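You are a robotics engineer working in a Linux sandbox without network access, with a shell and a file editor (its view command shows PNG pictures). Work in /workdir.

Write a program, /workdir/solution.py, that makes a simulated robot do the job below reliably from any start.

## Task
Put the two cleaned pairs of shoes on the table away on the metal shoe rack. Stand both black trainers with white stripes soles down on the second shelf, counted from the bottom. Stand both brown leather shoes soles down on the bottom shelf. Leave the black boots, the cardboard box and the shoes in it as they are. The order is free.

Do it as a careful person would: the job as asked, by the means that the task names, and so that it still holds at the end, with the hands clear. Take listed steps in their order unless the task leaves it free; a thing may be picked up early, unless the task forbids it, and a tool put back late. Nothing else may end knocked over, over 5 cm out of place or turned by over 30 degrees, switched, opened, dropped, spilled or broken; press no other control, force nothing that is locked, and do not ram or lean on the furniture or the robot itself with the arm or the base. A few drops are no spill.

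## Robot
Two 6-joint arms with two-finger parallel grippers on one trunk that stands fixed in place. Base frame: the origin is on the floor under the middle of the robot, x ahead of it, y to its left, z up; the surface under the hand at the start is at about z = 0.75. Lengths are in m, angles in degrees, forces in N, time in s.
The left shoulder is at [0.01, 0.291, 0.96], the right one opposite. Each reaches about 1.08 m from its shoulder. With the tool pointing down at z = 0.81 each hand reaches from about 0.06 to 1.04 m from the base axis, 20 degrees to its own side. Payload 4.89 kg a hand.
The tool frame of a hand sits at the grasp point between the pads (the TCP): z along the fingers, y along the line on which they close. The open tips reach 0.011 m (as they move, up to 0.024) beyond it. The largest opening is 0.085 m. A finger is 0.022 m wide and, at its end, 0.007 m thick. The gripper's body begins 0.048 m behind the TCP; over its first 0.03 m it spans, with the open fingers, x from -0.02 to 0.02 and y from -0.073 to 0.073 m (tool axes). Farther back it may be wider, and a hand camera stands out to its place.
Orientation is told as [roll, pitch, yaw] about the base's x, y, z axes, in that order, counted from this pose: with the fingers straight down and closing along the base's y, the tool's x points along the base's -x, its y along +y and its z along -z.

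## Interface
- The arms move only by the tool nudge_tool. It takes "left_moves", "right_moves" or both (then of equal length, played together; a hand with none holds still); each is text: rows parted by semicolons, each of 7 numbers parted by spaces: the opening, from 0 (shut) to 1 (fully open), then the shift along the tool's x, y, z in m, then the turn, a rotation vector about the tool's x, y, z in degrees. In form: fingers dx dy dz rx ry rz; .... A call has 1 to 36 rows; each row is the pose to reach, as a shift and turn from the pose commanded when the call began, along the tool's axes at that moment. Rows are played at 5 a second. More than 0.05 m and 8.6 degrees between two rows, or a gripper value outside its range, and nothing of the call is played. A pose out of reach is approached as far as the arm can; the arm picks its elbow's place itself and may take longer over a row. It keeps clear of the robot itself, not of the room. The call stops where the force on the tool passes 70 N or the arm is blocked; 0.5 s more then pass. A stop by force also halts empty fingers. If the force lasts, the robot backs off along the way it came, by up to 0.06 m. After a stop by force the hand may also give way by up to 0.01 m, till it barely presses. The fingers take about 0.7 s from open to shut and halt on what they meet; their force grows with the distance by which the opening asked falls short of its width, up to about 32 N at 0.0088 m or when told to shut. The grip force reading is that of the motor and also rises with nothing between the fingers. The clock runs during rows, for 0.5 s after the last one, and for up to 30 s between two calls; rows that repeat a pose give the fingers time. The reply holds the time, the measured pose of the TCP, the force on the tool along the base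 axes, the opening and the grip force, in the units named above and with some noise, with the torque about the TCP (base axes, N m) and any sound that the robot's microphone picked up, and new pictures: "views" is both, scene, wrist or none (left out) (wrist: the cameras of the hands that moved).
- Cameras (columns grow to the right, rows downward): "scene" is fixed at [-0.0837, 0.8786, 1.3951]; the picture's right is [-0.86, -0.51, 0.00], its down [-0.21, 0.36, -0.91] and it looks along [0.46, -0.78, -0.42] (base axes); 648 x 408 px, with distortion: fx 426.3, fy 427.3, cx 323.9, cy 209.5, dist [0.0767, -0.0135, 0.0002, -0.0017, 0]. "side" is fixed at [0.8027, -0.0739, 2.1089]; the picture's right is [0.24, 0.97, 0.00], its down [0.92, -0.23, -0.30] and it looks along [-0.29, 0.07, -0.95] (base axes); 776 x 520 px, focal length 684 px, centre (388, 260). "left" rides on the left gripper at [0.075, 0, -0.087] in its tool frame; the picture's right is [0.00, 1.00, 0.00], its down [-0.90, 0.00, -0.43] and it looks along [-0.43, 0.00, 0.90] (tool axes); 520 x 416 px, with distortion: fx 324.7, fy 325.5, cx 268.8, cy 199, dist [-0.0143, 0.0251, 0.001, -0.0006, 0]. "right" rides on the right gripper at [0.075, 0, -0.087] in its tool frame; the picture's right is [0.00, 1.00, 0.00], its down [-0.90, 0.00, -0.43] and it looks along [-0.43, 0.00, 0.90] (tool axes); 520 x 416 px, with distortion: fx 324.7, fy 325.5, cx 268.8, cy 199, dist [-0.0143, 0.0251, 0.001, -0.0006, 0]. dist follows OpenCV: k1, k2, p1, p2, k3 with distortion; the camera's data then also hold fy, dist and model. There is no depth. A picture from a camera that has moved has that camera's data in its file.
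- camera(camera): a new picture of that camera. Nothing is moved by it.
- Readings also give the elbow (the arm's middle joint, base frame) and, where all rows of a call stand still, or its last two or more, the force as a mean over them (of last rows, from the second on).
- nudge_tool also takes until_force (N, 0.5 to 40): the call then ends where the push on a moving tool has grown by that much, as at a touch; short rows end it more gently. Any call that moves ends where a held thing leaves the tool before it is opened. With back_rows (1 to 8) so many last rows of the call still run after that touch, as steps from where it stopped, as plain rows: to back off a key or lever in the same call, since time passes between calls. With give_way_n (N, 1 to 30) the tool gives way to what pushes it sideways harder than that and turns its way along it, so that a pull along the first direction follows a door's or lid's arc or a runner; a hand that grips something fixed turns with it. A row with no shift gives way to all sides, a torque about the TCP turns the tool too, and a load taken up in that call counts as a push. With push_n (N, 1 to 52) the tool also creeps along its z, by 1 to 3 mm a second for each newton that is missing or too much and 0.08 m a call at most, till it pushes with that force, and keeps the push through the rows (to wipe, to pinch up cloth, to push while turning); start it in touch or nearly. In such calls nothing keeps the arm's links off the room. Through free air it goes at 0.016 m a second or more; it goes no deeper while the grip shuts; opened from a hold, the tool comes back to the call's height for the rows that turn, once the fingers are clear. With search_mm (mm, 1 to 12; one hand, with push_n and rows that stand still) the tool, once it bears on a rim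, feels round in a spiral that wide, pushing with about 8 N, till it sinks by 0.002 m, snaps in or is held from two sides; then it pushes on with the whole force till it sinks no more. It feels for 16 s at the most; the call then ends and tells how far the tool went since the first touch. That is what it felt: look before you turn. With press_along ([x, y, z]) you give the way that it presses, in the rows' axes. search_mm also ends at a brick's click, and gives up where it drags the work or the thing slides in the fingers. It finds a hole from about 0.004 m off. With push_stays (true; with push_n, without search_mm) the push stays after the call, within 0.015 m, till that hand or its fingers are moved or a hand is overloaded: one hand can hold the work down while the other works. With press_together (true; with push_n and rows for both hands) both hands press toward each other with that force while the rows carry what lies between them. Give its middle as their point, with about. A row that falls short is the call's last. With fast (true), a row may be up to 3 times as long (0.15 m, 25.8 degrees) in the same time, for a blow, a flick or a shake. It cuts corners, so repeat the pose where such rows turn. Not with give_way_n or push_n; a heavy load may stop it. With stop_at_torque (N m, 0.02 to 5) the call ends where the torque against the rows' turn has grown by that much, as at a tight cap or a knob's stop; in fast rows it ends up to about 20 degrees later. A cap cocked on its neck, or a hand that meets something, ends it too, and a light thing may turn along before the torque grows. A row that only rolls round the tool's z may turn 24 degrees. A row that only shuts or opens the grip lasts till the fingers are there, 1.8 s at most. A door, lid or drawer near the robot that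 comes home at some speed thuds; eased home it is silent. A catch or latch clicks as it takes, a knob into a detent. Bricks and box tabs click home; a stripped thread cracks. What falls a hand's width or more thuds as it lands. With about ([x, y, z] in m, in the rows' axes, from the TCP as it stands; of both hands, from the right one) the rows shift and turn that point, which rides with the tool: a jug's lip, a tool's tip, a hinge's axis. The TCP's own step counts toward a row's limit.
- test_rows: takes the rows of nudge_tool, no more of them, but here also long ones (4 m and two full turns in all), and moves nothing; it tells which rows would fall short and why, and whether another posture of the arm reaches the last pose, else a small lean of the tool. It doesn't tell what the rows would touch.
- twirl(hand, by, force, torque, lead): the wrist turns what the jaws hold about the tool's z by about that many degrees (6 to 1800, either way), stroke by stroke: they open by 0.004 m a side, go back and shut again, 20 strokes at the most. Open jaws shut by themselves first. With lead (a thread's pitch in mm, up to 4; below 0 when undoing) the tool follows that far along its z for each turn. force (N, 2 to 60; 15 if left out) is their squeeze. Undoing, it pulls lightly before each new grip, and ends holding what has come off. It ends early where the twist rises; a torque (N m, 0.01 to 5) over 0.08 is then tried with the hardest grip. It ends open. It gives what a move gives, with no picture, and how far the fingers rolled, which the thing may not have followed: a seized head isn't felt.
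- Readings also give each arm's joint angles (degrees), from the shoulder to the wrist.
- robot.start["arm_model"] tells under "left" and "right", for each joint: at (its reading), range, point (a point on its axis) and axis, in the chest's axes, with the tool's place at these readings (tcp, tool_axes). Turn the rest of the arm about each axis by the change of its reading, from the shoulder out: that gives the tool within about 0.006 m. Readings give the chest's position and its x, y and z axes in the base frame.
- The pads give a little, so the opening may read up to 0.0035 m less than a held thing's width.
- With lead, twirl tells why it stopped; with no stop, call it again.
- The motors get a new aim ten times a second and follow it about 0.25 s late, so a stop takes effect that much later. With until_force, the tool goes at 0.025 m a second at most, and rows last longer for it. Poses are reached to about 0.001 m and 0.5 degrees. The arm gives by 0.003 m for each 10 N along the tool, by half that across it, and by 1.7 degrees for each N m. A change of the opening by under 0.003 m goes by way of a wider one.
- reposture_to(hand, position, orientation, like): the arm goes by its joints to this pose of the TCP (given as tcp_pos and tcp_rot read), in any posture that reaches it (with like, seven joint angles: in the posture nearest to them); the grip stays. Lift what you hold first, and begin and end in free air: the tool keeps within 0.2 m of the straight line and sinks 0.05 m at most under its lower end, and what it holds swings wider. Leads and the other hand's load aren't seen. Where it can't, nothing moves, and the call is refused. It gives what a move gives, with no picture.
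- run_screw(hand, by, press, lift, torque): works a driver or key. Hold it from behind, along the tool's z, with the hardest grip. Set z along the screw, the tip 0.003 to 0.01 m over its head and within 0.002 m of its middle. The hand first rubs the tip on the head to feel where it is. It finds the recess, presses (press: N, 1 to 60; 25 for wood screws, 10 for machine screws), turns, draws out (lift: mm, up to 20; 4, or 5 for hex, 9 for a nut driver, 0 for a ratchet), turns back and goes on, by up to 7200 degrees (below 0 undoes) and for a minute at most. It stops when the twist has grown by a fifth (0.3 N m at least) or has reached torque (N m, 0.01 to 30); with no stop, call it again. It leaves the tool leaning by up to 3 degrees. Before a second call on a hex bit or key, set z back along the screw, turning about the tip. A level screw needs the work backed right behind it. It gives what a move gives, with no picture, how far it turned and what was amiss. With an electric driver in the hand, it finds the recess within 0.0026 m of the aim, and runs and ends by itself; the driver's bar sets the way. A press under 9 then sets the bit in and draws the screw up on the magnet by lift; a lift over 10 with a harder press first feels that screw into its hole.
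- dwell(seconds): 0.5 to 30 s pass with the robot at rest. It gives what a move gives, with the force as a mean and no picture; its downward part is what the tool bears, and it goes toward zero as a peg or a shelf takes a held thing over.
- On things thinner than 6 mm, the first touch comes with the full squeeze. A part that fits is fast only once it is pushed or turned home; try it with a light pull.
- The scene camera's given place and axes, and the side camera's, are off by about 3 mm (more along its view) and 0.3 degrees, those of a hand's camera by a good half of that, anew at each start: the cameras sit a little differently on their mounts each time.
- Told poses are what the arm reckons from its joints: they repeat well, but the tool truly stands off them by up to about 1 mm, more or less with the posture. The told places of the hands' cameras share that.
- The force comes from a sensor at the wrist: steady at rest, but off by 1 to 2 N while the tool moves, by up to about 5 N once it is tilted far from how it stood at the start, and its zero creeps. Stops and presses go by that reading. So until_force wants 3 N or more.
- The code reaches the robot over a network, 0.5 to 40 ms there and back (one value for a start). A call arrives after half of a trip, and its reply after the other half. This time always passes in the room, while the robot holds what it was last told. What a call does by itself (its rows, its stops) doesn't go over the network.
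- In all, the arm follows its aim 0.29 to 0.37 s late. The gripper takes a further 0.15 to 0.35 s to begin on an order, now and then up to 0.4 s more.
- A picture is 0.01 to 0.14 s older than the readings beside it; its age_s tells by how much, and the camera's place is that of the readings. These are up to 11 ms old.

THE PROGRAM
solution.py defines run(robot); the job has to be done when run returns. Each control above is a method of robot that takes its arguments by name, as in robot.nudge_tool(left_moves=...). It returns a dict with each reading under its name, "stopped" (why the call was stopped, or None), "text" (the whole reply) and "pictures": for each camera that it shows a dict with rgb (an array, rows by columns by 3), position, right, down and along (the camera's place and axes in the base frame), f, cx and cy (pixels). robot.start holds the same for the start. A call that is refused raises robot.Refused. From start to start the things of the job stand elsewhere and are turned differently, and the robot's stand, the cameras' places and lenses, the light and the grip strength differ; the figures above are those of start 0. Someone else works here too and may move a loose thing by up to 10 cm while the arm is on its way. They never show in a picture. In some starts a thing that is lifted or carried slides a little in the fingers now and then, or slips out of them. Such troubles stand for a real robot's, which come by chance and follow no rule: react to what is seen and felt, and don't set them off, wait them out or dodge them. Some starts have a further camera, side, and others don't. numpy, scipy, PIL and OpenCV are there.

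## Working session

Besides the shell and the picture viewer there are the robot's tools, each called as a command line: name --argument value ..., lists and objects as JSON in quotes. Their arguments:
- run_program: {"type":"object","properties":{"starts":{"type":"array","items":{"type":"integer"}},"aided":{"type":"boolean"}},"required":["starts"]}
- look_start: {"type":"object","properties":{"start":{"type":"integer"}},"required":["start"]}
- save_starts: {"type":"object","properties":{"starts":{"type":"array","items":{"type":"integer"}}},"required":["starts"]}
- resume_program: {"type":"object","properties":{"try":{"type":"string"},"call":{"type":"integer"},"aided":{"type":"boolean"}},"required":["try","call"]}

Start 0 reads:
time: 0.0
left_tcp_pos: [0.3524, 0.1634, 1.3012]
left_tcp_rot: [0.0, -0.1, 0.1]
left_contact_force: [0.0, 0.0, 0.0]
left_moment: [0.0, 0.0, 0.0]
left_opening: 0.0851
left_grip_force: 0.1
left_joint angles: [21.1, -12.1, 0.0, 76.8, 64.7, 90.0, 21.2]
left_elbow: [-0.026, 0.446, 1.3753]
right_tcp_pos: [0.3702, -0.1162, 1.3111]
right_tcp_rot: [0.2, 0.0, 0.0]
right_contact_force: [0.0, 0.0, 0.0]
right_moment: [0.0, 0.0, 0.0]
right_opening: 0.0851
right_grip_force: 0.1
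right_joint angles: [26.3, -5.6, 0.0, 69.8, 64.4, 89.8, 26.3]
right_elbow: [0.02, -0.4322, 1.383]
chest position: [0.0002, -0.0, 0.9602]
chest axes: [[1.0, 0.0, 0.0], [0.0, 1.0, 0.0], [0.0, 0.0, 1.0]]
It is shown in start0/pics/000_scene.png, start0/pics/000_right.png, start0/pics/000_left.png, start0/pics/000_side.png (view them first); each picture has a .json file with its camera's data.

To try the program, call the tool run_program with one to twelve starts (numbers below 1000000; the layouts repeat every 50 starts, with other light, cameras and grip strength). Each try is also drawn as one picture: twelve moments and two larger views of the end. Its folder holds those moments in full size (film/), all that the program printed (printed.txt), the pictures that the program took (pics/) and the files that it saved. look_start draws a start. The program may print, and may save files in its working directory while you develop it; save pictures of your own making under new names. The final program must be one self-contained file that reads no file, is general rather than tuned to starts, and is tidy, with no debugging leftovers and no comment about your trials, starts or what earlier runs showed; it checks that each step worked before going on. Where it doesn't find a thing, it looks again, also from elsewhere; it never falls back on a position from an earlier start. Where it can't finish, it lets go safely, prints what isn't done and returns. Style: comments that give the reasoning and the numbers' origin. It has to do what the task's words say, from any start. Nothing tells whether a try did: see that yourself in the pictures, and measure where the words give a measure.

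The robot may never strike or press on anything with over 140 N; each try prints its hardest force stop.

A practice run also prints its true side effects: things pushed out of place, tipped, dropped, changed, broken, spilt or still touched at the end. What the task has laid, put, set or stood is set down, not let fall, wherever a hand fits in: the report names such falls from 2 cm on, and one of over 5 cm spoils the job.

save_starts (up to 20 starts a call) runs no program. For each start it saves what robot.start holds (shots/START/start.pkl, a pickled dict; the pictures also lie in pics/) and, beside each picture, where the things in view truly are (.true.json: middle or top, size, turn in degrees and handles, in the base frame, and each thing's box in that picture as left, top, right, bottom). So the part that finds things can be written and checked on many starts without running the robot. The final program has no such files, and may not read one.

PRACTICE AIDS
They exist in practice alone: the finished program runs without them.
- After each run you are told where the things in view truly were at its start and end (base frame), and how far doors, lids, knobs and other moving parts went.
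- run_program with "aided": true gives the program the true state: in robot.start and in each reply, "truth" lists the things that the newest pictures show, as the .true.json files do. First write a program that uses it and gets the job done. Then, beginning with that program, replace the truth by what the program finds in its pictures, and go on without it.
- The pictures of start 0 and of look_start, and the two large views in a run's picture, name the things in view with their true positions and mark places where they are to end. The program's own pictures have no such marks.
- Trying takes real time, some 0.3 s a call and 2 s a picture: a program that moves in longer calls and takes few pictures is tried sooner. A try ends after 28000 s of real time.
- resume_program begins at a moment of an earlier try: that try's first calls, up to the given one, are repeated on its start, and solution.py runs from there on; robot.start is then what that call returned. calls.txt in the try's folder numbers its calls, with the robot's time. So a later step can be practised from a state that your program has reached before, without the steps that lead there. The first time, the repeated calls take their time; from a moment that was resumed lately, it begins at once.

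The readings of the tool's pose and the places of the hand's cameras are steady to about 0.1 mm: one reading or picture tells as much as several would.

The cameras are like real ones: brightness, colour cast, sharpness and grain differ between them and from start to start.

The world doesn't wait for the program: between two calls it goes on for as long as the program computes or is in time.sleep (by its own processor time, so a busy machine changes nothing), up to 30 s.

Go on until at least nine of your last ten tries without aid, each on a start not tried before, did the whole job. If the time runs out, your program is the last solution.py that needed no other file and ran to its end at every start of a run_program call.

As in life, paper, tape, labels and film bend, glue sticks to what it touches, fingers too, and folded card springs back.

```bash
cd /workdir; ls -laR . | head -50; cat start0/pics/*.json; nproc; free -g; python3 -c "import numpy, scipy, cv2, PIL; print(numpy.__version__, scipy.__version__, cv2.__version__, PIL.__version__)"; python3 --version; pip list 2>/dev/null
```

```text
.:
total 16
drwxr-xr-x  4 agent agent 4096 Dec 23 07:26 .
drwxr-xr-x 22 root  root  4096 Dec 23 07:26 ..
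drwxr-xr-x  2 agent agent 4096 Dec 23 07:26 pics
drwxr-xr-x  3 agent agent 4096 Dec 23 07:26 start0

./pics:
total 8
drwxr-xr-x 2 agent agent 4096 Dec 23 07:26 .
drwxr-xr-x 4 agent agent 4096 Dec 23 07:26 ..

./start0:
total 12
drwxr-xr-x 3 agent agent 4096 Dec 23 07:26 .
drwxr-xr-x 4 agent agent 4096 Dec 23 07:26 ..
drwxr-xr-x 2 agent agent 4096 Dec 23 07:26 pics

./start0/pics:
total 1464
drwxr-xr-x 2 agent agent   4096 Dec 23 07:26 .
drwxr-xr-x 3 agent agent   4096 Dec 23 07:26 ..
-rw-r--r-- 1 agent agent    270 Jan  1  1970 000_left.json
-rw-r--r-- 1 agent agent 300970 Jan  1  1970 000_left.png
-rw-r--r-- 1 agent agent    275 Jan  1  1970 000_right.json
-rw-r--r-- 1 agent agent 258773 Jan  1  1970 000_right.png
-rw-r--r-- 1 agent agent    277 Jan  1  1970 000_scene.json
-rw-r--r-- 1 agent agent 380977 Jan  1  1970 000_scene.png
-rw-r--r-- 1 agent agent    193 Jan  1  1970 000_side.json
-rw-r--r-- 1 agent agent 523215 Jan  1  1970 000_side.png
{"position": [0.2776, 0.1634, 1.3881], "right": [-0.001, 1.0, 0.0016], "down": [0.9015, 0.0002, 0.4327], "along": [0.4327, 0.0019, -0.9015], "f": 324.7, "cx": 268.8, "cy": 199.0, "fy": 325.5, "dist": [-0.0143, 0.0251, 0.001, -0.0006, 0], "model": "radial", "age_s": 0.1}{"position": [0.2947, -0.1166, 1.3986], "right": [-0.0005, 1.0, 0.0054], "down": [0.9022, -0.0019, 0.4315], "along": [0.4315, 0.0052, -0.9021], "f": 324.7, "cx": 268.8, "cy": 199.0, "fy": 325.5, "dist": [-0.0143, 0.0251, 0.001, -0.0006, 0], "model": "radial", "age_s": 0.112}{"position": [-0.0837, 0.8786, 1.3951], "right": [-0.8617, -0.5075, 0.0], "down": [-0.2126, 0.361, -0.908], "along": [0.4608, -0.7824, -0.4189], "f": 426.3, "cx": 323.9, "cy": 209.5, "fy": 427.3, "dist": [0.0767, -0.0135, 0.0002, -0.0017, 0], "model": "radial", "age_s": 0.081}{"position": [0.8027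, -0.0739, 2.1089], "right": [0.2424, 0.9702, 0.0], "down": [0.9246, -0.231, -0.303], "along": [-0.2939, 0.0734, -0.953], "f": 684.2, "cx": 388.0, "cy": 260.0, "age_s": 0.1}2
               total        used        free      shared  buff/cache   available
Mem:               3           0           3           0           0           3
Swap:              0           0           0
2.3.5 1.16.1 4.12.0 12.3.0
Python 3.13.15
```

View /workdir/start0/pics/000_scene.png

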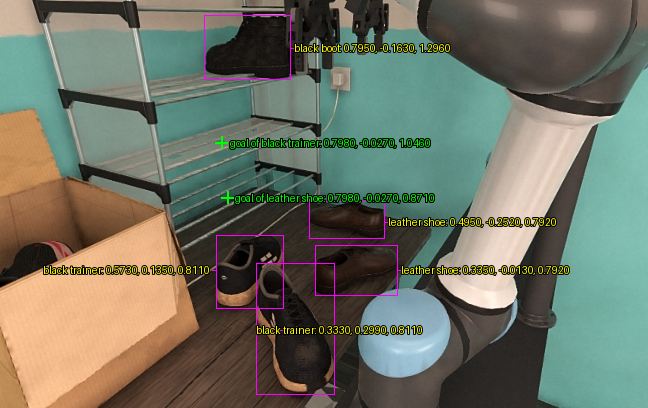

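View /workdir/start0/pics/000_side.png

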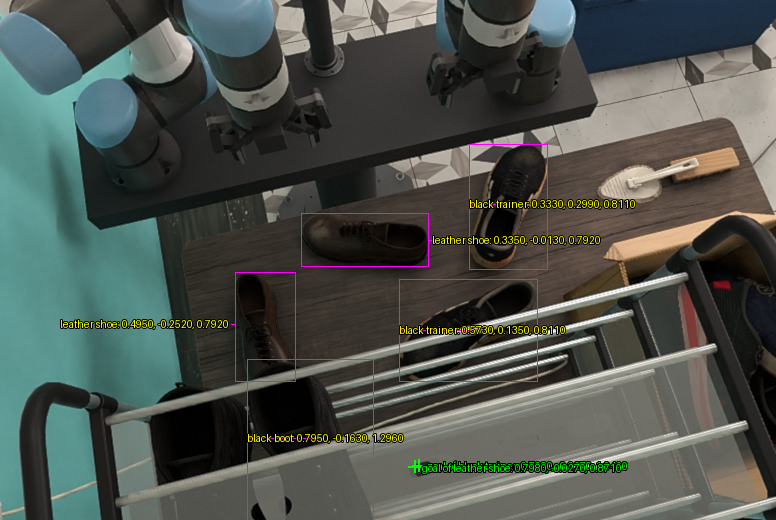

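View /workdir/start0/pics/000_left.png

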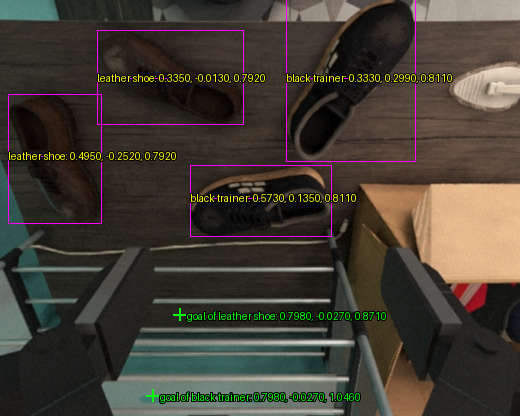

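View /workdir/start0/pics/000_right.png

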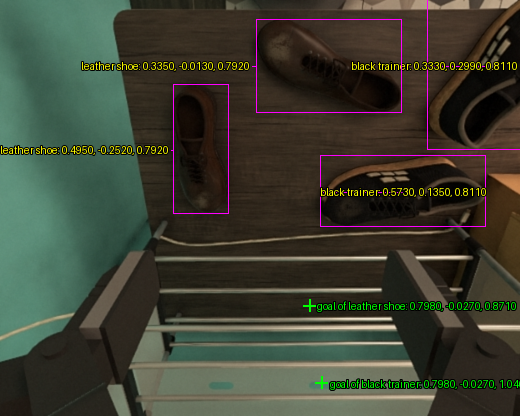

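save_starts --starts '[0,1,2,3,4,5,6,7,8,9,10,11,12,13,14,15,16,17,18,19]'

```text
shots/0: start.pkl, pics/000_scene.true.json, pics/000_right.true.json, pics/000_left.true.json, pics/000_side.true.json
shots/1: start.pkl, pics/000_scene.true.json, pics/000_right.true.json, pics/000_left.true.json, pics/000_side.true.json
shots/2: start.pkl, pics/000_scene.true.json, pics/000_right.true.json, pics/000_left.true.json, pics/000_side.true.json
shots/3: start.pkl, pics/000_scene.true.json, pics/000_right.true.json, pics/000_left.true.json, pics/000_side.true.json
shots/4: start.pkl, pics/000_scene.true.json, pics/000_right.true.json, pics/000_left.true.json, pics/000_side.true.json
shots/5: start.pkl, pics/000_scene.true.json, pics/000_right.true.json, pics/000_left.true.json, pics/000_side.true.json
shots/6: start.pkl, pics/000_scene.true.json, pics/000_right.true.json, pics/000_left.true.json, pics/000_side.true.json
shots/7: start.pkl, pics/000_scene.true.json, pics/000_right.true.json, pics/000_left.true.json, pics/000_side.true.json
shots/8: start.pkl, pics/000_scene.true.json, pics/000_right.true.json, pics/000_left.true.json, pics/000_side.true.json
shots/9: start.pkl, pics/000_scene.true.json, pics/000_right.true.json, pics/000_left.true.json, pics/000_side.true.json
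shots/10: start.pkl, pics/000_scene.true.json, pics/000_right.true.json, pics/000_left.true.json, pics/000_side.true.json
shots/11: start.pkl, pics/000_scene.true.json, pics/000_right.true.json, pics/000_left.true.json, pics/000_side.true.json
shots/12: start.pkl, pics/000_scene.true.json, pics/000_right.true.json, pics/000_left.true.json, pics/000_side.true.json
shots/13: start.pkl, pics/000_scene.true.json, pics/000_right.true.json, pics/000_left.true.json, pics/000_side.true.json
shots/14: start.pkl, pics/000_scene.true.json, pics/000_right.true.json, pics/000_left.true.json, pics/000_side.true.json
shots/15: start.pkl, pics/000_scene.true.json, pics/000_right.true.json, pics/000_left.true.json, pics/000_side.true.json
shots/16: start.pkl, pics/000_scene.true.json, pics/000_right.true.json, pics/000_left.true.json, pics/000_side.true.json
shots/17: start.pkl, pics/000_scene.true.json, pics/000_right.true.json, pics/000_left.true.json, pics/000_side.true.json
shots/18: start.pkl, pics/000_scene.true.json, pics/000_right.true.json, pics/000_left.true.json, pics/000_side.true.json
shots/19: start.pkl, pics/000_scene.true.json, pics/000_right.true.json, pics/000_left.true.json, pics/000_side.true.json
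```

look_start --start 1

```text
time: 0.0
left_tcp_pos: [0.3596, 0.1459, 1.2747]
left_tcp_rot: [0.0, 0.0, 0.0]
left_contact_force: [0.0, 0.0, 0.0]
left_moment: [0.0, 0.0, 0.0]
left_opening: 0.0851
left_grip_force: 0.0
left_joint angles: [23.2, -11.3, 0.0, 80.4, 69.1, 90.0, 23.2]
left_elbow: [-0.0188, 0.446, 1.377]
right_tcp_pos: [0.3701, -0.1176, 1.2689]
right_tcp_rot: [0.1, 0.0, 0.0]
right_contact_force: [0.0, 0.0, 0.0]
right_moment: [0.0, 0.0, 0.0]
right_opening: 0.0851
right_grip_force: 0.0
right_joint angles: [26.2, -7.9, 0.0, 78.5, 70.7, 89.9, 26.2]
right_elbow: [0.0053, -0.4389, 1.381]
chest position: [-0.0001, -0.0001, 0.96]
chest axes: [[1.0, -0.0002, 0.0], [0.0002, 1.0, 0.0], [0.0, 0.0, 1.0]]
pictures: runs/002_start1/pics/000_scene.png, runs/002_start1/pics/000_right.png, runs/002_start1/pics/000_left.png, runs/002_start1/pics/000_side.png
```

```bash
cd /workdir; ls; ls shots/0 shots/0/pics; cat shots/0/pics/000_scene.true.json; echo; cat shots/0/pics/000_left.true.json; echo; python3 -c "
import pickle
s=pickle.load(open('shots/0/start.pkl','rb'))
for k,v in s.items():
    if k=='pictures':
        for c,p in v.items(): print(c,{a:(b if a!='rgb' else b.shape) for a,b in p.items()})
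    else: print(k,':',v)
"
```

```text
pics
runs
shots
start0
shots/0:
pics
start.pkl

shots/0/pics:
000_left.json
000_left.png
000_left.true.json
000_right.json
000_right.png
000_right.true.json
000_scene.json
000_scene.png
000_scene.true.json
000_side.json
000_side.png
000_side.true.json
{"time_s": 0.0, "things": [{"name": "black trainer", "centre": [0.573, 0.135, 0.811], "size": [0.29, 0.117, 0.122], "yaw": -76.0, "tilt": 0, "foot_top_z": [0.75, 0.872], "box": [216, 235, 283, 308]}, {"name": "second rack shelf", "top": [0.798, -0.027, 1.046], "size": [0.61, 0.3], "yaw": -90.0}, {"name": "black trainer", "centre": [0.333, 0.299, 0.811], "size": [0.29, 0.117, 0.122], "yaw": 146.0, "tilt": 0, "foot_top_z": [0.75, 0.872], "box": [256, 263, 334, 394]}, {"name": "leather shoe", "centre": [0.335, -0.013, 0.792], "size": [0.267, 0.098, 0.084], "yaw": -111.0, "tilt": 0, "foot_top_z": [0.75, 0.834], "box": [315, 245, 397, 295]}, {"name": "bottom rack shelf", "top": [0.798, -0.027, 0.871], "size": [0.61, 0.3], "yaw": -90.0}, {"name": "leather shoe", "centre": [0.495, -0.252, 0.792], "size": [0.267, 0.098, 0.084], "yaw": 0.0, "tilt": 0, "foot_top_z": [0.75, 0.834], "box": [309, 201, 384, 238]}, {"name": "black boot", "centre": [0.795, -0.163, 1.296], "size": [0.293, 0.108, 0.15], "yaw": 3.0, "tilt": 0, "foot_top_z": [1.221, 1.371], "box": [204, 15, 290, 79]}]}
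{"time_s": 0.0, "things": [{"name": "black trainer", "centre": [0.573, 0.135, 0.811], "size": [0.29, 0.117, 0.122], "yaw": -76.0, "tilt": 0, "foot_top_z": [0.75, 0.872], "box": [190, 165, 331, 236]}, {"name": "second rack shelf", "top": [0.798, -0.027, 1.046], "size": [0.61, 0.3], "yaw": -90.0}, {"name": "black trainer", "centre": [0.333, 0.299, 0.811], "size": [0.29, 0.117, 0.122], "yaw": 146.0, "tilt": 0, "foot_top_z": [0.75, 0.872], "box": [286, -1, 415, 161]}, {"name": "leather shoe", "centre": [0.335, -0.013, 0.792], "size": [0.267, 0.098, 0.084], "yaw": -111.0, "tilt": 0, "foot_top_z": [0.75, 0.834], "box": [97, 30, 243, 124]}, {"name": "bottom rack shelf", "top": [0.798, -0.027, 0.871], "size": [0.61, 0.3], "yaw": -90.0}, {"name": "leather shoe", "centre": [0.495, -0.252, 0.792], "size": [0.267, 0.098, 0.084], "yaw": 0.0, "tilt": 0, "foot_top_z": [0.75, 0.834], "box": [8, 94, 101, 223]}, {"name": "black boot", "centre": [0.795, -0.163, 1.296], "size": [0.293, 0.108, 0.15], "yaw": 3.0, "tilt": 0, "foot_top_z": [1.221, 1.371]}]}
stopped : None
text : time: 0.0
left_tcp_pos: [0.3524, 0.1634, 1.3012]
left_tcp_rot: [0.0, -0.1, 0.1]
left_contact_force: [0.0, 0.0, 0.0]
left_moment: [0.0, 0.0, 0.0]
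left_opening: 0.0851
left_grip_force: 0.1
left_joint angles: [21.1, -12.1, 0.0, 76.8, 64.7, 90.0, 21.2]
left_elbow: [-0.026, 0.446, 1.3753]
right_tcp_pos: [0.3702, -0.1162, 1.3111]
right_tcp_rot: [0.2, 0.0, 0.0]
right_contact_force: [0.0, 0.0, 0.0]
right_moment: [0.0, 0.0, 0.0]
right_opening: 0.0851
right_grip_force: 0.1
right_joint angles: [26.3, -5.6, 0.0, 69.8, 64.4, 89.8, 26.3]
right_elbow: [0.02, -0.4322, 1.383]
chest position: [0.0002, -0.0, 0.9602]
chest axes: [[1.0, 0.0, 0.0], [0.0, 1.0, 0.0], [0.0, 0.0, 1.0]]
time : 0.0
left_tcp_pos : [0.3524, 0.1634, 1.3012]
left_tcp_rot : [0.0, -0.1, 0.1]
left_contact_force : [0.0, 0.0, 0.0]
left_moment : [0.0, 0.0, 0.0]
left_opening : 0.0851
left_grip_force : 0.1
left_joint angles : [21.1, -12.1, 0.0, 76.8, 64.7, 90.0, 21.2]
left_elbow : [-0.026, 0.446, 1.3753]
right_tcp_pos : [0.3702, -0.1162, 1.3111]
right_tcp_rot : [0.2, 0.0, 0.0]
right_contact_force : [0.0, 0.0, 0.0]
right_moment : [0.0, 0.0, 0.0]
right_opening : 0.0851
right_grip_force : 0.1
right_joint angles : [26.3, -5.6, 0.0, 69.8, 64.4, 89.8, 26.3]
right_elbow : [0.02, -0.4322, 1.383]
chest position : [0.0002, -0.0, 0.9602]
chest axes : [[1.0, 0.0, 0.0], [0.0, 1.0, 0.0], [0.0, 0.0, 1.0]]
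scene {'position': array([-0.0837,  0.8786,  1.3951]), 'right': array([-0.8617, -0.5075,  0.    ]), 'down': array([-0.2126,  0.361 , -0.908 ]), 'along': array([ 0.4608, -0.7824, -0.4189]), 'f': 426.3, 'cx': 323.9, 'cy': 209.5, 'fy': 427.3, 'dist': array([ 0.0767, -0.0135,  0.0002, -0.0017,  0.    ]), 'model': 'radial', 'age_s': 0.081, 'rgb': (408, 648, 3)}
right {'position': array([ 0.2947, -0.1166,  1.3986]), 'right': array([-5.0e-04,  1.0e+00,  5.4e-03]), 'down': array([ 0.9022, -0.0019,  0.4315]), 'along': array([ 0.4315,  0.0052, -0.9021]), 'f': 324.7, 'cx': 268.8, 'cy': 199.0, 'fy': 325.5, 'dist': array([-0.0143,  0.0251,  0.001 , -0.0006,  0.    ]), 'model': 'radial', 'age_s': 0.112, 'rgb': (416, 520, 3)}
left {'position': array([0.2776, 0.1634, 1.3881]), 'right': array([-0.001 ,  1.    ,  0.0016]), 'down': array([9.015e-01, 2.000e-04, 4.327e-01]), 'along': array([ 0.4327,  0.0019, -0.9015]), 'f': 324.7, 'cx': 268.8, 'cy': 199.0, 'fy': 325.5, 'dist': array([-0.0143,  0.0251,  0.001 , -0.0006,  0.    ]), 'model': 'radial', 'age_s': 0.1, 'rgb': (416, 520, 3)}
side {'position': array([ 0.8027, -0.0739,  2.1089]), 'right': array([0.2424, 0.9702, 0.    ]), 'down': array([ 0.9246, -0.231 , -0.303 ]), 'along': array([-0.2939,  0.0734, -0.953 ]), 'f': 684.2, 'cx': 388.0, 'cy': 260.0, 'age_s': 0.1, 'rgb': (520, 776, 3)}
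arm_model : {'left': {'at': [21.15, -12.15, 0.0, 76.82, 64.74, 90.04, 21.2], 'range': [[-170.0, 170.0], [-95.0, 112.0], [0.0, 0.0], [2.0, 164.0], [-66.0, 273.0], [-170.0, 170.0], [-175.0, 175.0]], 'point': [[0.06, 0.42, 0.0], [0.0102, 0.2913, 0.0], [0.0102, 0.2913, 0.0], [-0.0259, 0.4457, 0.4155], [0.3045, 0.3179, 0.5832], [0.2587, 0.1995, 0.5832], [0.3521, 0.1634, 0.4833]], 'axis': [[0.0, 0.0, -1.0], [0.3608, 0.9326, 0.0], [0.0, 0.0, 0.0], [0.3608, 0.9326, 0.0], [-0.3608, -0.9326, 0.0], [0.9326, -0.3608, 0.0012], [-0.0014, -0.0003, 1.0]], 'slides': [False, False, False, False, False, False, False], 'tcp': [0.3523, 0.1634, 0.3413], 'tool_axes': [[-1.0, -0.001, -0.0014], [-0.001, 1.0, 0.0003], [0.0014, 0.0003, -1.0]]}, 'right': {'at': [26.32, -5.55, 0.0, 69.84, 64.43, 89.79, 26.27], 'range': [[-170.0, 170.0], [-95.0, 112.0], [0.0, 0.0], [2.0, 164.0], [-66.0, 273.0], [-170.0, 170.0], [-175.0, 175.0]], 'point': [[0.06, -0.42, 0.0], [-0.0012, -0.2963, 0.0], [-0.0012, -0.2963, 0.0], [0.02, -0.432, 0.423], [0.3366, -0.2754, 0.5931], [0.2803, -0.1615, 0.5931], [0.37, -0.1168, 0.4933]], 'axis': [[0.0, 0.0, 1.0], [-0.4433, 0.8964, 0.0], [0.0, 0.0, 0.0], [-0.4433, 0.8964, 0.0], [0.4433, -0.8964, 0.0], [-0.8964, -0.4433, -0.0024], [0.0005, 0.0043, -1.0]], 'slides': [False, False, False, False, False, False, False], 'tcp': [0.3701, -0.1162, 0.3513], 'tool_axes': [[-1.0, -0.0007, -0.0005], [-0.0007, 1.0, 0.0043], [0.0005, 0.0043, -1.0]]}}
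```

save_starts --starts '[20,21,22,23,24,25,26,27,28,29]'

```text
shots/20: start.pkl, pics/000_scene.true.json, pics/000_right.true.json, pics/000_left.true.json, pics/000_side.true.json
shots/21: start.pkl, pics/000_scene.true.json, pics/000_right.true.json, pics/000_left.true.json, pics/000_side.true.json
shots/22: start.pkl, pics/000_scene.true.json, pics/000_right.true.json, pics/000_left.true.json, pics/000_side.true.json
shots/23: start.pkl, pics/000_scene.true.json, pics/000_right.true.json, pics/000_left.true.json, pics/000_side.true.json
shots/24: start.pkl, pics/000_scene.true.json, pics/000_right.true.json, pics/000_left.true.json, pics/000_side.true.json
shots/25: start.pkl, pics/000_scene.true.json, pics/000_right.true.json, pics/000_left.true.json, pics/000_side.true.json
shots/26: start.pkl, pics/000_scene.true.json, pics/000_right.true.json, pics/000_left.true.json, pics/000_side.true.json
shots/27: start.pkl, pics/000_scene.true.json, pics/000_right.true.json, pics/000_left.true.json, pics/000_side.true.json
shots/28: start.pkl, pics/000_scene.true.json, pics/000_right.true.json, pics/000_left.true.json, pics/000_side.true.json
shots/29: start.pkl, pics/000_scene.true.json, pics/000_right.true.json, pics/000_left.true.json, pics/000_side.true.json
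```

```bash
cd /workdir; cat > summ.py <<'E'
import pickle,json,glob,numpy as np
for i in range(30):
    s=pickle.load(open(f'shots/{i}/start.pkl','rb'))
    things={}
    for f in glob.glob(f'shots/{i}/pics/*.true.json'):
        for t in json.load(open(f))['things']:
            things[(t['name'],tuple(t.get('centre',t.get('top'))))]=t
    print('==',i,list(s['pictures']),s['left_tcp_pos'],s['right_tcp_pos'],s['chest position'], s['pictures']['scene']['position'], s['pictures']['left']['f'],s['pictures']['left']['rgb'].shape)
    for k in sorted(things):
        t=things[k]
        print('   ',k[0],k[1],t['size'],t['yaw'],t.get('tilt'),t.get('foot_top_z'))
E
python3 summ.py | head -130
```

```text
== 0 ['scene', 'right', 'left', 'side'] [0.3524, 0.1634, 1.3012] [0.3702, -0.1162, 1.3111] [0.0002, -0.0, 0.9602] [-0.0837  0.8786  1.3951] 324.7 (416, 520, 3)
    black boot (0.795, -0.163, 1.296) [0.293, 0.108, 0.15] 3.0 0 [1.221, 1.371]
    black trainer (0.333, 0.299, 0.811) [0.29, 0.117, 0.122] 146.0 0 [0.75, 0.872]
    black trainer (0.573, 0.135, 0.811) [0.29, 0.117, 0.122] -76.0 0 [0.75, 0.872]
    bottom rack shelf (0.798, -0.027, 0.871) [0.61, 0.3] -90.0 None None
    leather shoe (0.335, -0.013, 0.792) [0.267, 0.098, 0.084] -111.0 0 [0.75, 0.834]
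    leather shoe (0.495, -0.252, 0.792) [0.267, 0.098, 0.084] 0.0 0 [0.75, 0.834]
    second rack shelf (0.798, -0.027, 1.046) [0.61, 0.3] -90.0 None None
== 1 ['scene', 'right', 'left', 'side'] [0.3596, 0.1459, 1.2747] [0.3701, -0.1176, 1.2689] [-0.0001, -0.0001, 0.96] [0.1437 1.3047 1.4298] 324.7 (416, 520, 3)
    black trainer (0.53, 0.296, 0.811) [0.29, 0.117, 0.122] 38.0 0 [0.75, 0.872]
    black trainer (0.773, 0.135, 0.811) [0.29, 0.117, 0.122] -76.0 0 [0.75, 0.872]
    bottom rack shelf (0.998, -0.027, 0.871) [0.61, 0.3] -90.0 None None
    leather shoe (0.525, 0.009, 0.792) [0.267, 0.098, 0.084] -84.0 0 [0.75, 0.834]
    leather shoe (0.695, -0.252, 0.792) [0.267, 0.098, 0.084] 0.0 0 [0.75, 0.834]
    second rack shelf (0.998, -0.027, 1.046) [0.61, 0.3] -90.0 None None
== 2 ['scene', 'right', 'left', 'side'] [0.4436, 0.169, 1.2459] [0.4285, -0.2023, 1.2724] [0.0, -0.0002, 0.9597] [0.3141 1.047  1.3903] 324.7 (416, 520, 3)
    black trainer (0.512, 0.324, 0.811) [0.29, 0.117, 0.122] 112.0 0 [0.75, 0.872]
    black trainer (0.773, 0.135, 0.811) [0.29, 0.117, 0.122] -76.0 0 [0.75, 0.872]
    bottom rack shelf (0.998, -0.027, 0.871) [0.61, 0.3] -90.0 None None
    leather shoe (0.54, -0.151, 0.792) [0.267, 0.098, 0.084] 0.0 0 [0.75, 0.834]
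    leather shoe (0.695, -0.252, 0.792) [0.267, 0.098, 0.084] 0.0 0 [0.75, 0.834]
    second rack shelf (0.998, -0.027, 1.046) [0.61, 0.3] -90.0 None None
== 3 ['scene', 'right', 'left', 'side'] [0.3582, 0.1481, 1.272] [0.4337, -0.1919, 1.2458] [-0.0, -0.0001, 0.9601] [0.3255 0.9671 1.3299] 324.7 (416, 520, 3)
    black trainer (0.475, 0.208, 0.811) [0.29, 0.117, 0.122] 50.0 0 [0.75, 0.872]
    black trainer (0.723, 0.085, 0.811) [0.29, 0.117, 0.122] -76.0 0 [0.75, 0.872]
    bottom rack shelf (0.948, -0.077, 0.871) [0.61, 0.3] -90.0 None None
    leather shoe (0.475, -0.088, 0.792) [0.267, 0.098, 0.084] 121.0 0 [0.75, 0.834]
    leather shoe (0.645, -0.302, 0.792) [0.267, 0.098, 0.084] 0.0 0 [0.75, 0.834]
    second rack shelf (0.948, -0.077, 1.046) [0.61, 0.3] -90.0 None None
== 4 ['scene', 'right', 'left', 'side'] [0.427, 0.2062, 1.2458] [0.4261, -0.2071, 1.2457] [0.0001, 0.0, 0.9601] [0.5113 1.0032 1.3932] 324.7 (416, 520, 3)
    black trainer (0.536, 0.252, 0.811) [0.29, 0.117, 0.122] -158.0 0 [0.75, 0.872]
    black trainer (0.728, 0.127, 0.811) [0.29, 0.117, 0.122] -90.0 0 [0.75, 0.872]
    bottom rack shelf (0.998, 0.023, 0.871) [0.61, 0.3] -90.0 None None
    leather shoe (0.54, -0.101, 0.792) [0.267, 0.098, 0.084] 0.0 0 [0.75, 0.834]
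    leather shoe (0.695, -0.202, 0.792) [0.267, 0.098, 0.084] 0.0 0 [0.75, 0.834]
    second rack shelf (0.998, 0.023, 1.046) [0.61, 0.3] -90.0 None None
== 5 ['scene', 'right', 'left', 'side'] [0.4334, 0.1925, 1.272] [0.3303, -0.2031, 1.3149] [-0.0, 0.0, 0.96] [0.3676 1.0102 1.2484] 324.7 (416, 520, 3)
    black trainer (0.539, 0.241, 0.811) [0.29, 0.117, 0.122] -97.0 0 [0.75, 0.872]
    black trainer (0.823, 0.085, 0.811) [0.29, 0.117, 0.122] -76.0 0 [0.75, 0.872]
    bottom rack shelf (1.048, -0.077, 0.871) [0.61, 0.3] -90.0 None None
    leather shoe (0.59, -0.201, 0.792) [0.267, 0.098, 0.084] 0.0 0 [0.75, 0.834]
    leather shoe (0.745, -0.302, 0.792) [0.267, 0.098, 0.084] 0.0 0 [0.75, 0.834]
    second rack shelf (1.048, -0.077, 1.046) [0.61, 0.3] -90.0 None None
== 6 ['scene', 'right', 'left', 'side'] [0.3571, 0.1514, 1.2681] [0.4208, -0.2183, 1.2459] [-0.0, -0.0, 0.9599] [-0.1138  1.0335  1.5632] 324.7 (416, 520, 3)
    black trainer (0.517, 0.183, 0.811) [0.29, 0.117, 0.122] -100.0 0 [0.75, 0.872]
    black trainer (0.723, 0.085, 0.811) [0.29, 0.117, 0.122] -76.0 0 [0.75, 0.872]
    bottom rack shelf (0.948, -0.077, 0.871) [0.61, 0.3] -90.0 None None
    leather shoe (0.49, -0.201, 0.792) [0.267, 0.098, 0.084] 0.0 0 [0.75, 0.834]
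    leather shoe (0.645, -0.302, 0.792) [0.267, 0.098, 0.084] 0.0 0 [0.75, 0.834]
    second rack shelf (0.948, -0.077, 1.046) [0.61, 0.3] -90.0 None None
== 7 ['scene', 'right', 'left', 'side'] [0.374, 0.1026, 1.246] [0.3562, -0.1548, 1.3023] [0.0001, 0.0001, 0.9599] [0.1519 0.8003 1.3601] 324.7 (416, 520, 3)
    black trainer (0.526, 0.084, 0.811) [0.29, 0.117, 0.122] 127.0 0 [0.75, 0.872]
    black trainer (0.773, 0.135, 0.811) [0.29, 0.117, 0.122] -76.0 0 [0.75, 0.872]
    bottom rack shelf (0.998, -0.027, 0.871) [0.61, 0.3] -90.0 None None
    leather shoe (0.54, -0.151, 0.792) [0.267, 0.098, 0.084] 0.0 0 [0.75, 0.834]
    leather shoe (0.695, -0.252, 0.792) [0.267, 0.098, 0.084] 0.0 0 [0.75, 0.834]
    second rack shelf (0.998, -0.027, 1.046) [0.61, 0.3] -90.0 None None
== 8 ['scene', 'right', 'left', 'side'] [0.4904, 0.2712, 1.2458] [0.4358, -0.1873, 1.2459] [0.0002, -0.0, 0.9599] [0.0228 1.6032 1.5845] 324.7 (416, 520, 3)
    black trainer (0.537, 0.257, 0.811) [0.29, 0.117, 0.122] 156.0 0 [0.75, 0.872]
    black trainer (0.773, 0.135, 0.811) [0.29, 0.117, 0.122] -76.0 0 [0.75, 0.872]
    bottom rack shelf (0.998, -0.027, 0.871) [0.61, 0.3] -90.0 None None
    leather shoe (0.54, -0.016, 0.792) [0.267, 0.098, 0.084] -64.0 0 [0.75, 0.834]
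    leather shoe (0.695, -0.252, 0.792) [0.267, 0.098, 0.084] 0.0 0 [0.75, 0.834]
    second rack shelf (0.998, -0.027, 1.046) [0.61, 0.3] -90.0 None None
== 9 ['scene', 'right', 'left', 'side'] [0.3739, 0.1027, 1.2461] [0.3507, -0.1647, 1.3407] [0.0002, 0.0, 0.96] [-0.0138  1.1515  1.4384] 324.7 (416, 520, 3)
    black trainer (0.455, 0.1, 0.811) [0.29, 0.117, 0.122] 72.0 0 [0.75, 0.872]
    black trainer (0.677, 0.15, 0.811) [0.29, 0.117, 0.122] 84.0 0 [0.75, 0.872]
    bottom rack shelf (0.948, -0.027, 0.871) [0.61, 0.3] -90.0 None None
    leather shoe (0.49, -0.151, 0.792) [0.267, 0.098, 0.084] 0.0 0 [0.75, 0.834]
    leather shoe (0.645, -0.252, 0.792) [0.267, 0.098, 0.084] 0.0 0 [0.75, 0.834]
    second rack shelf (0.948, -0.027, 1.046) [0.61, 0.3] -90.0 None None
== 10 ['scene', 'right', 'left', 'side'] [0.3815, 0.0722, 1.2463] [0.422, -0.2143, 1.2774] [0.0001, 0.0, 0.96] [0.2852 0.8398 1.3413] 324.7 (416, 520, 3)
    black trainer (0.537, 0.043, 0.811) [0.29, 0.117, 0.122] 98.0 0 [0.75, 0.872]
    black trainer (0.723, 0.085, 0.811) [0.29, 0.117, 0.122] -76.0 0 [0.75, 0.872]
    bottom rack shelf (0.948, -0.077, 0.871) [0.61, 0.3] -90.0 None None
    leather shoe (0.49, -0.201, 0.792) [0.267, 0.098, 0.084] 0.0 0 [0.75, 0.834]
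    leather shoe (0.645, -0.302, 0.792) [0.267, 0.098, 0.084] 0.0 0 [0.75, 0.834]
    second rack shelf (0.948, -0.077, 1.046) [0.61, 0.3] -90.0 None None
== 11 ['scene', 'right', 'left', 'side'] [0.3638, 0.1348, 1.3244] [0.3485, -0.1718, 1.3326] [0.0001, 0.0, 0.96] [0.4974 0.9569 1.292 ] 324.7 (416, 520, 3)
    black trainer (0.535, 0.229, 0.811) [0.29, 0.117, 0.122] 0.0 0 [0.75, 0.872]
    black trainer (0.773, 0.135, 0.811) [0.29, 0.117, 0.122] -76.0 0 [0.75, 0.872]
    bottom rack shelf (0.998, -0.027, 0.871) [0.61, 0.3] -90.0 None None
    leather shoe (0.542, -0.014, 0.792) [0.267, 0.098, 0.084] -71.0 0 [0.75, 0.834]
    leather shoe (0.695, -0.252, 0.792) [0.267, 0.098, 0.084] 0.0 0 [0.75, 0.834]
    second rack shelf (0.998, -0.027, 1.046) [0.61, 0.3] -90.0 None None
== 12 ['scene', 'right', 'left', 'side'] [0.4394, 0.1795, 1.2462] [0.3442, -0.1803, 1.2882] [-0.0002, -0.0001, 0.9601] [0.3618 0.8886 1.4668] 324.7 (416, 520, 3)
    black trainer (0.59, 0.246, 0.811) [0.29, 0.117, 0.122] -157.0 0 [0.75, 0.872]
    black trainer (0.823, 0.085, 0.811) [0.29, 0.117, 0.122] -76.0 0 [0.75, 0.872]
    bottom rack shelf (1.048, -0.077, 0.871) [0.61, 0.3] -90.0 None None
    leather shoe (0.655, -0.17, 0.792) [0.267, 0.098, 0.084] -7.0 0 [0.75, 0.834]
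    leather shoe (0.745, -0.302, 0.792) [0.267, 0.098, 0.084] 0.0 0 [0.75, 0.834]
    second rack shelf (1.048, -0.077, 1.046) [0.61, 0.3] -90.0 None None
== 13 ['scene', 'right', 'left', 'side'] [0.3482, 0.1709, 1.3099] [0.4306, -0.1984, 1.2459] [-0.0, 0.0, 0.96] [0.2669 0.9063 1.3475] 324.7 (416, 520, 3)
    black trainer (0.489, 0.187, 0.811) [0.29, 0.117, 0.122] -36.0 0 [0.75, 0.872]
    black trainer (0.723, 0.135, 0.811) [0.29, 0.117, 0.122] -76.0 0 [0.75, 0.872]
    bottom rack shelf (0.948, -0.027, 0.871) [0.61, 0.3] -90.0 None None
    leather shoe (0.49, -0.151, 0.792) [0.267, 0.098, 0.084] 0.0 0 [0.75, 0.834]
    leather shoe (0.645, -0.252, 0.792) [0.267, 0.098, 0.084] 0.0 0 [0.75, 0.834]
    second rack shelf (0.948, -0.027, 1.046) [0.61, 0.3] -90.0 None None
== 14 ['scene', 'right', 'left', 'side'] [0.4506, 0.1486, 1.2459] [0.3494, -0.169, 1.3382] [-0.0002, -0.0001, 0.96] [0.3944 1.0607 1.2486] 324.7 (416, 520, 3)
    black trainer (0.553, 0.299, 0.811) [0.29, 0.117, 0.122] 71.0 0 [0.75, 0.872]
    black trainer (0.747, 0.099, 0.811) [0.29, 0.117, 0.122] -89.0 0 [0.75, 0.872]
    bottom rack shelf (0.998, -0.027, 0.871) [0.61, 0.3] -90.0 None None
    leather shoe (0.566, -0.133, 0.792) [0.267, 0.098, 0.084] 177.0 0 [0.75, 0.834]
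    leather shoe (0.695, -0.252, 0.792) [0.267, 0.098, 0.084] 0.0 0 [0.75, 0.834]
    second rack shelf (0.998, -0.027, 1.046) [0.61, 0.3] -90.0 None None
== 15 ['scene', 'right', 'left', 'side'] [0.4487, 0.1537, 1.2463] [0.3665, -0.127, 1.3292] [0.0001, 0.0, 0.96] [0.3758 1.0739 1.2789] 324.7 (416, 520, 3)
    black trainer (0.533, 0.326, 0.811) [0.29, 0.117, 0.122] -137.0 0 [0.75, 0.872]
    black trainer (0.773, 0.135, 0.811) [0.29, 0.117, 0.122] -76.0 0 [0.75, 0.872]
    bottom rack shelf (0.998, -0.027, 0.871) [0.61, 0.3] -90.0 None None
    leather shoe (0.562, -0.022, 0.792) [0.267, 0.098, 0.084] -86.0 0 [0.75, 0.834]
    leather shoe (0.695, -0.252, 0.792) [0.267, 0.098, 0.084] 0.0 0 [0.75, 0.834]
    second rack shelf (0.998, -0.027, 1.046) [0.61, 0.3] -90.0 None None
== 16 ['scene', 'right', 'left', 'side'] [0.35, 0.1667, 1.3059] [0.4307, -0.1984, 1.2464] [0.0001, -0.0002, 0.9601] [0.1277 1.3067 1.4633] 324.7 (416, 520, 3)
    black trainer (0.485, 0.283, 0.811) [0.29, 0.117, 0.122] 86.0 0 [0.75, 0.872]
    black trainer (0.773, 0.085, 0.811) [0.29, 0.117, 0.122] -76.0 0 [0.75, 0.872]
    bottom rack shelf (0.998, -0.077, 0.871) [0.61, 0.3] -90.0 None None
    leather shoe (0.597, -0.147, 0.792) [0.267, 0.098, 0.084] 4.0 0 [0.75, 0.834]
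    leather shoe (0.695, -0.302, 0.792) [0.267, 0.098, 0.084] 0.0 0 [0.75, 0.834]
    second rack shelf (0.998, -0.077, 1.046) [0.61, 0.3] -90.0 None None
== 17 ['scene', 'right', 'left', 'side'] [0.3723, 0.1074, 1.2462] [0.4958, -0.2615, 1.2463] [0.0, 0.0001, 0.96] [0.0108 0.9343 1.2832] 324.7 (416, 520, 3)
    black boot (0.845, -0.324, 1.296) [0.293, 0.108, 0.15] -2.0 0 [1.221, 1.371]
    black boot (0.845, -0.213, 1.296) [0.293, 0.108, 0.15] 3.0 0 [1.221, 1.371]
    black trainer (0.379, 0.336, 0.811) [0.29, 0.117, 0.122] -2.0 0 [0.75, 0.872]
    black trainer (0.623, 0.085, 0.811) [0.29, 0.117, 0.122] -76.0 0 [0.75, 0.872]
    bottom rack shelf (0.848, -0.077, 0.871) [0.61, 0.3] -90.0 None None
    leather shoe (0.342, -0.226, 0.792) [0.267, 0.098, 0.084] 88.0 0 [0.75, 0.834]
    leather shoe (0.545, -0.302, 0.792) [0.267, 0.098, 0.084] 0.0 0 [0.75, 0.834]
    second rack shelf (0.848, -0.077, 1.046) [0.61, 0.3] -90.0 None None
    shoe rack (0.845, -0.081, 1.148) [0.677, 0.297, 0.796] -90.0 0 [0.75, 1.546]Exception ignored on flushing sys.stdout:
BrokenPipeError: [Errno 32] Broken pipe
```

```bash
cd /workdir; cat > mont.py <<'E'
import pickle,numpy as np,cv2,sys
def mont(ims,cols,scale=1):
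    h=max(i.shape[0] for i in ims);w=max(i.shape[1] for i in ims)
    rows=(len(ims)+cols-1)//cols
    M=np.zeros((rows*h,cols*w,3),np.uint8)
    for k,i in enumerate(ims):
        M[(k//cols)*h:(k//cols)*h+i.shape[0],(k%cols)*w:(k%cols)*w+i.shape[1]]=i
    return cv2.resize(M,None,fx=scale,fy=scale,interpolation=cv2.INTER_AREA if scale<1 else cv2.INTER_CUBIC)
if __name__=='__main__':
    for cam in ['scene','left','right']:
        ims=[pickle.load(open(f'shots/{i}/start.pkl','rb'))['pictures'][cam]['rgb'] for i in range(12)]
        cv2.imwrite(f'pics/m_{cam}.png',mont(ims,3 if cam=='scene' else 4,0.9)[:,:,::-1])
E
python3 mont.py
```

```text
(no output)
```

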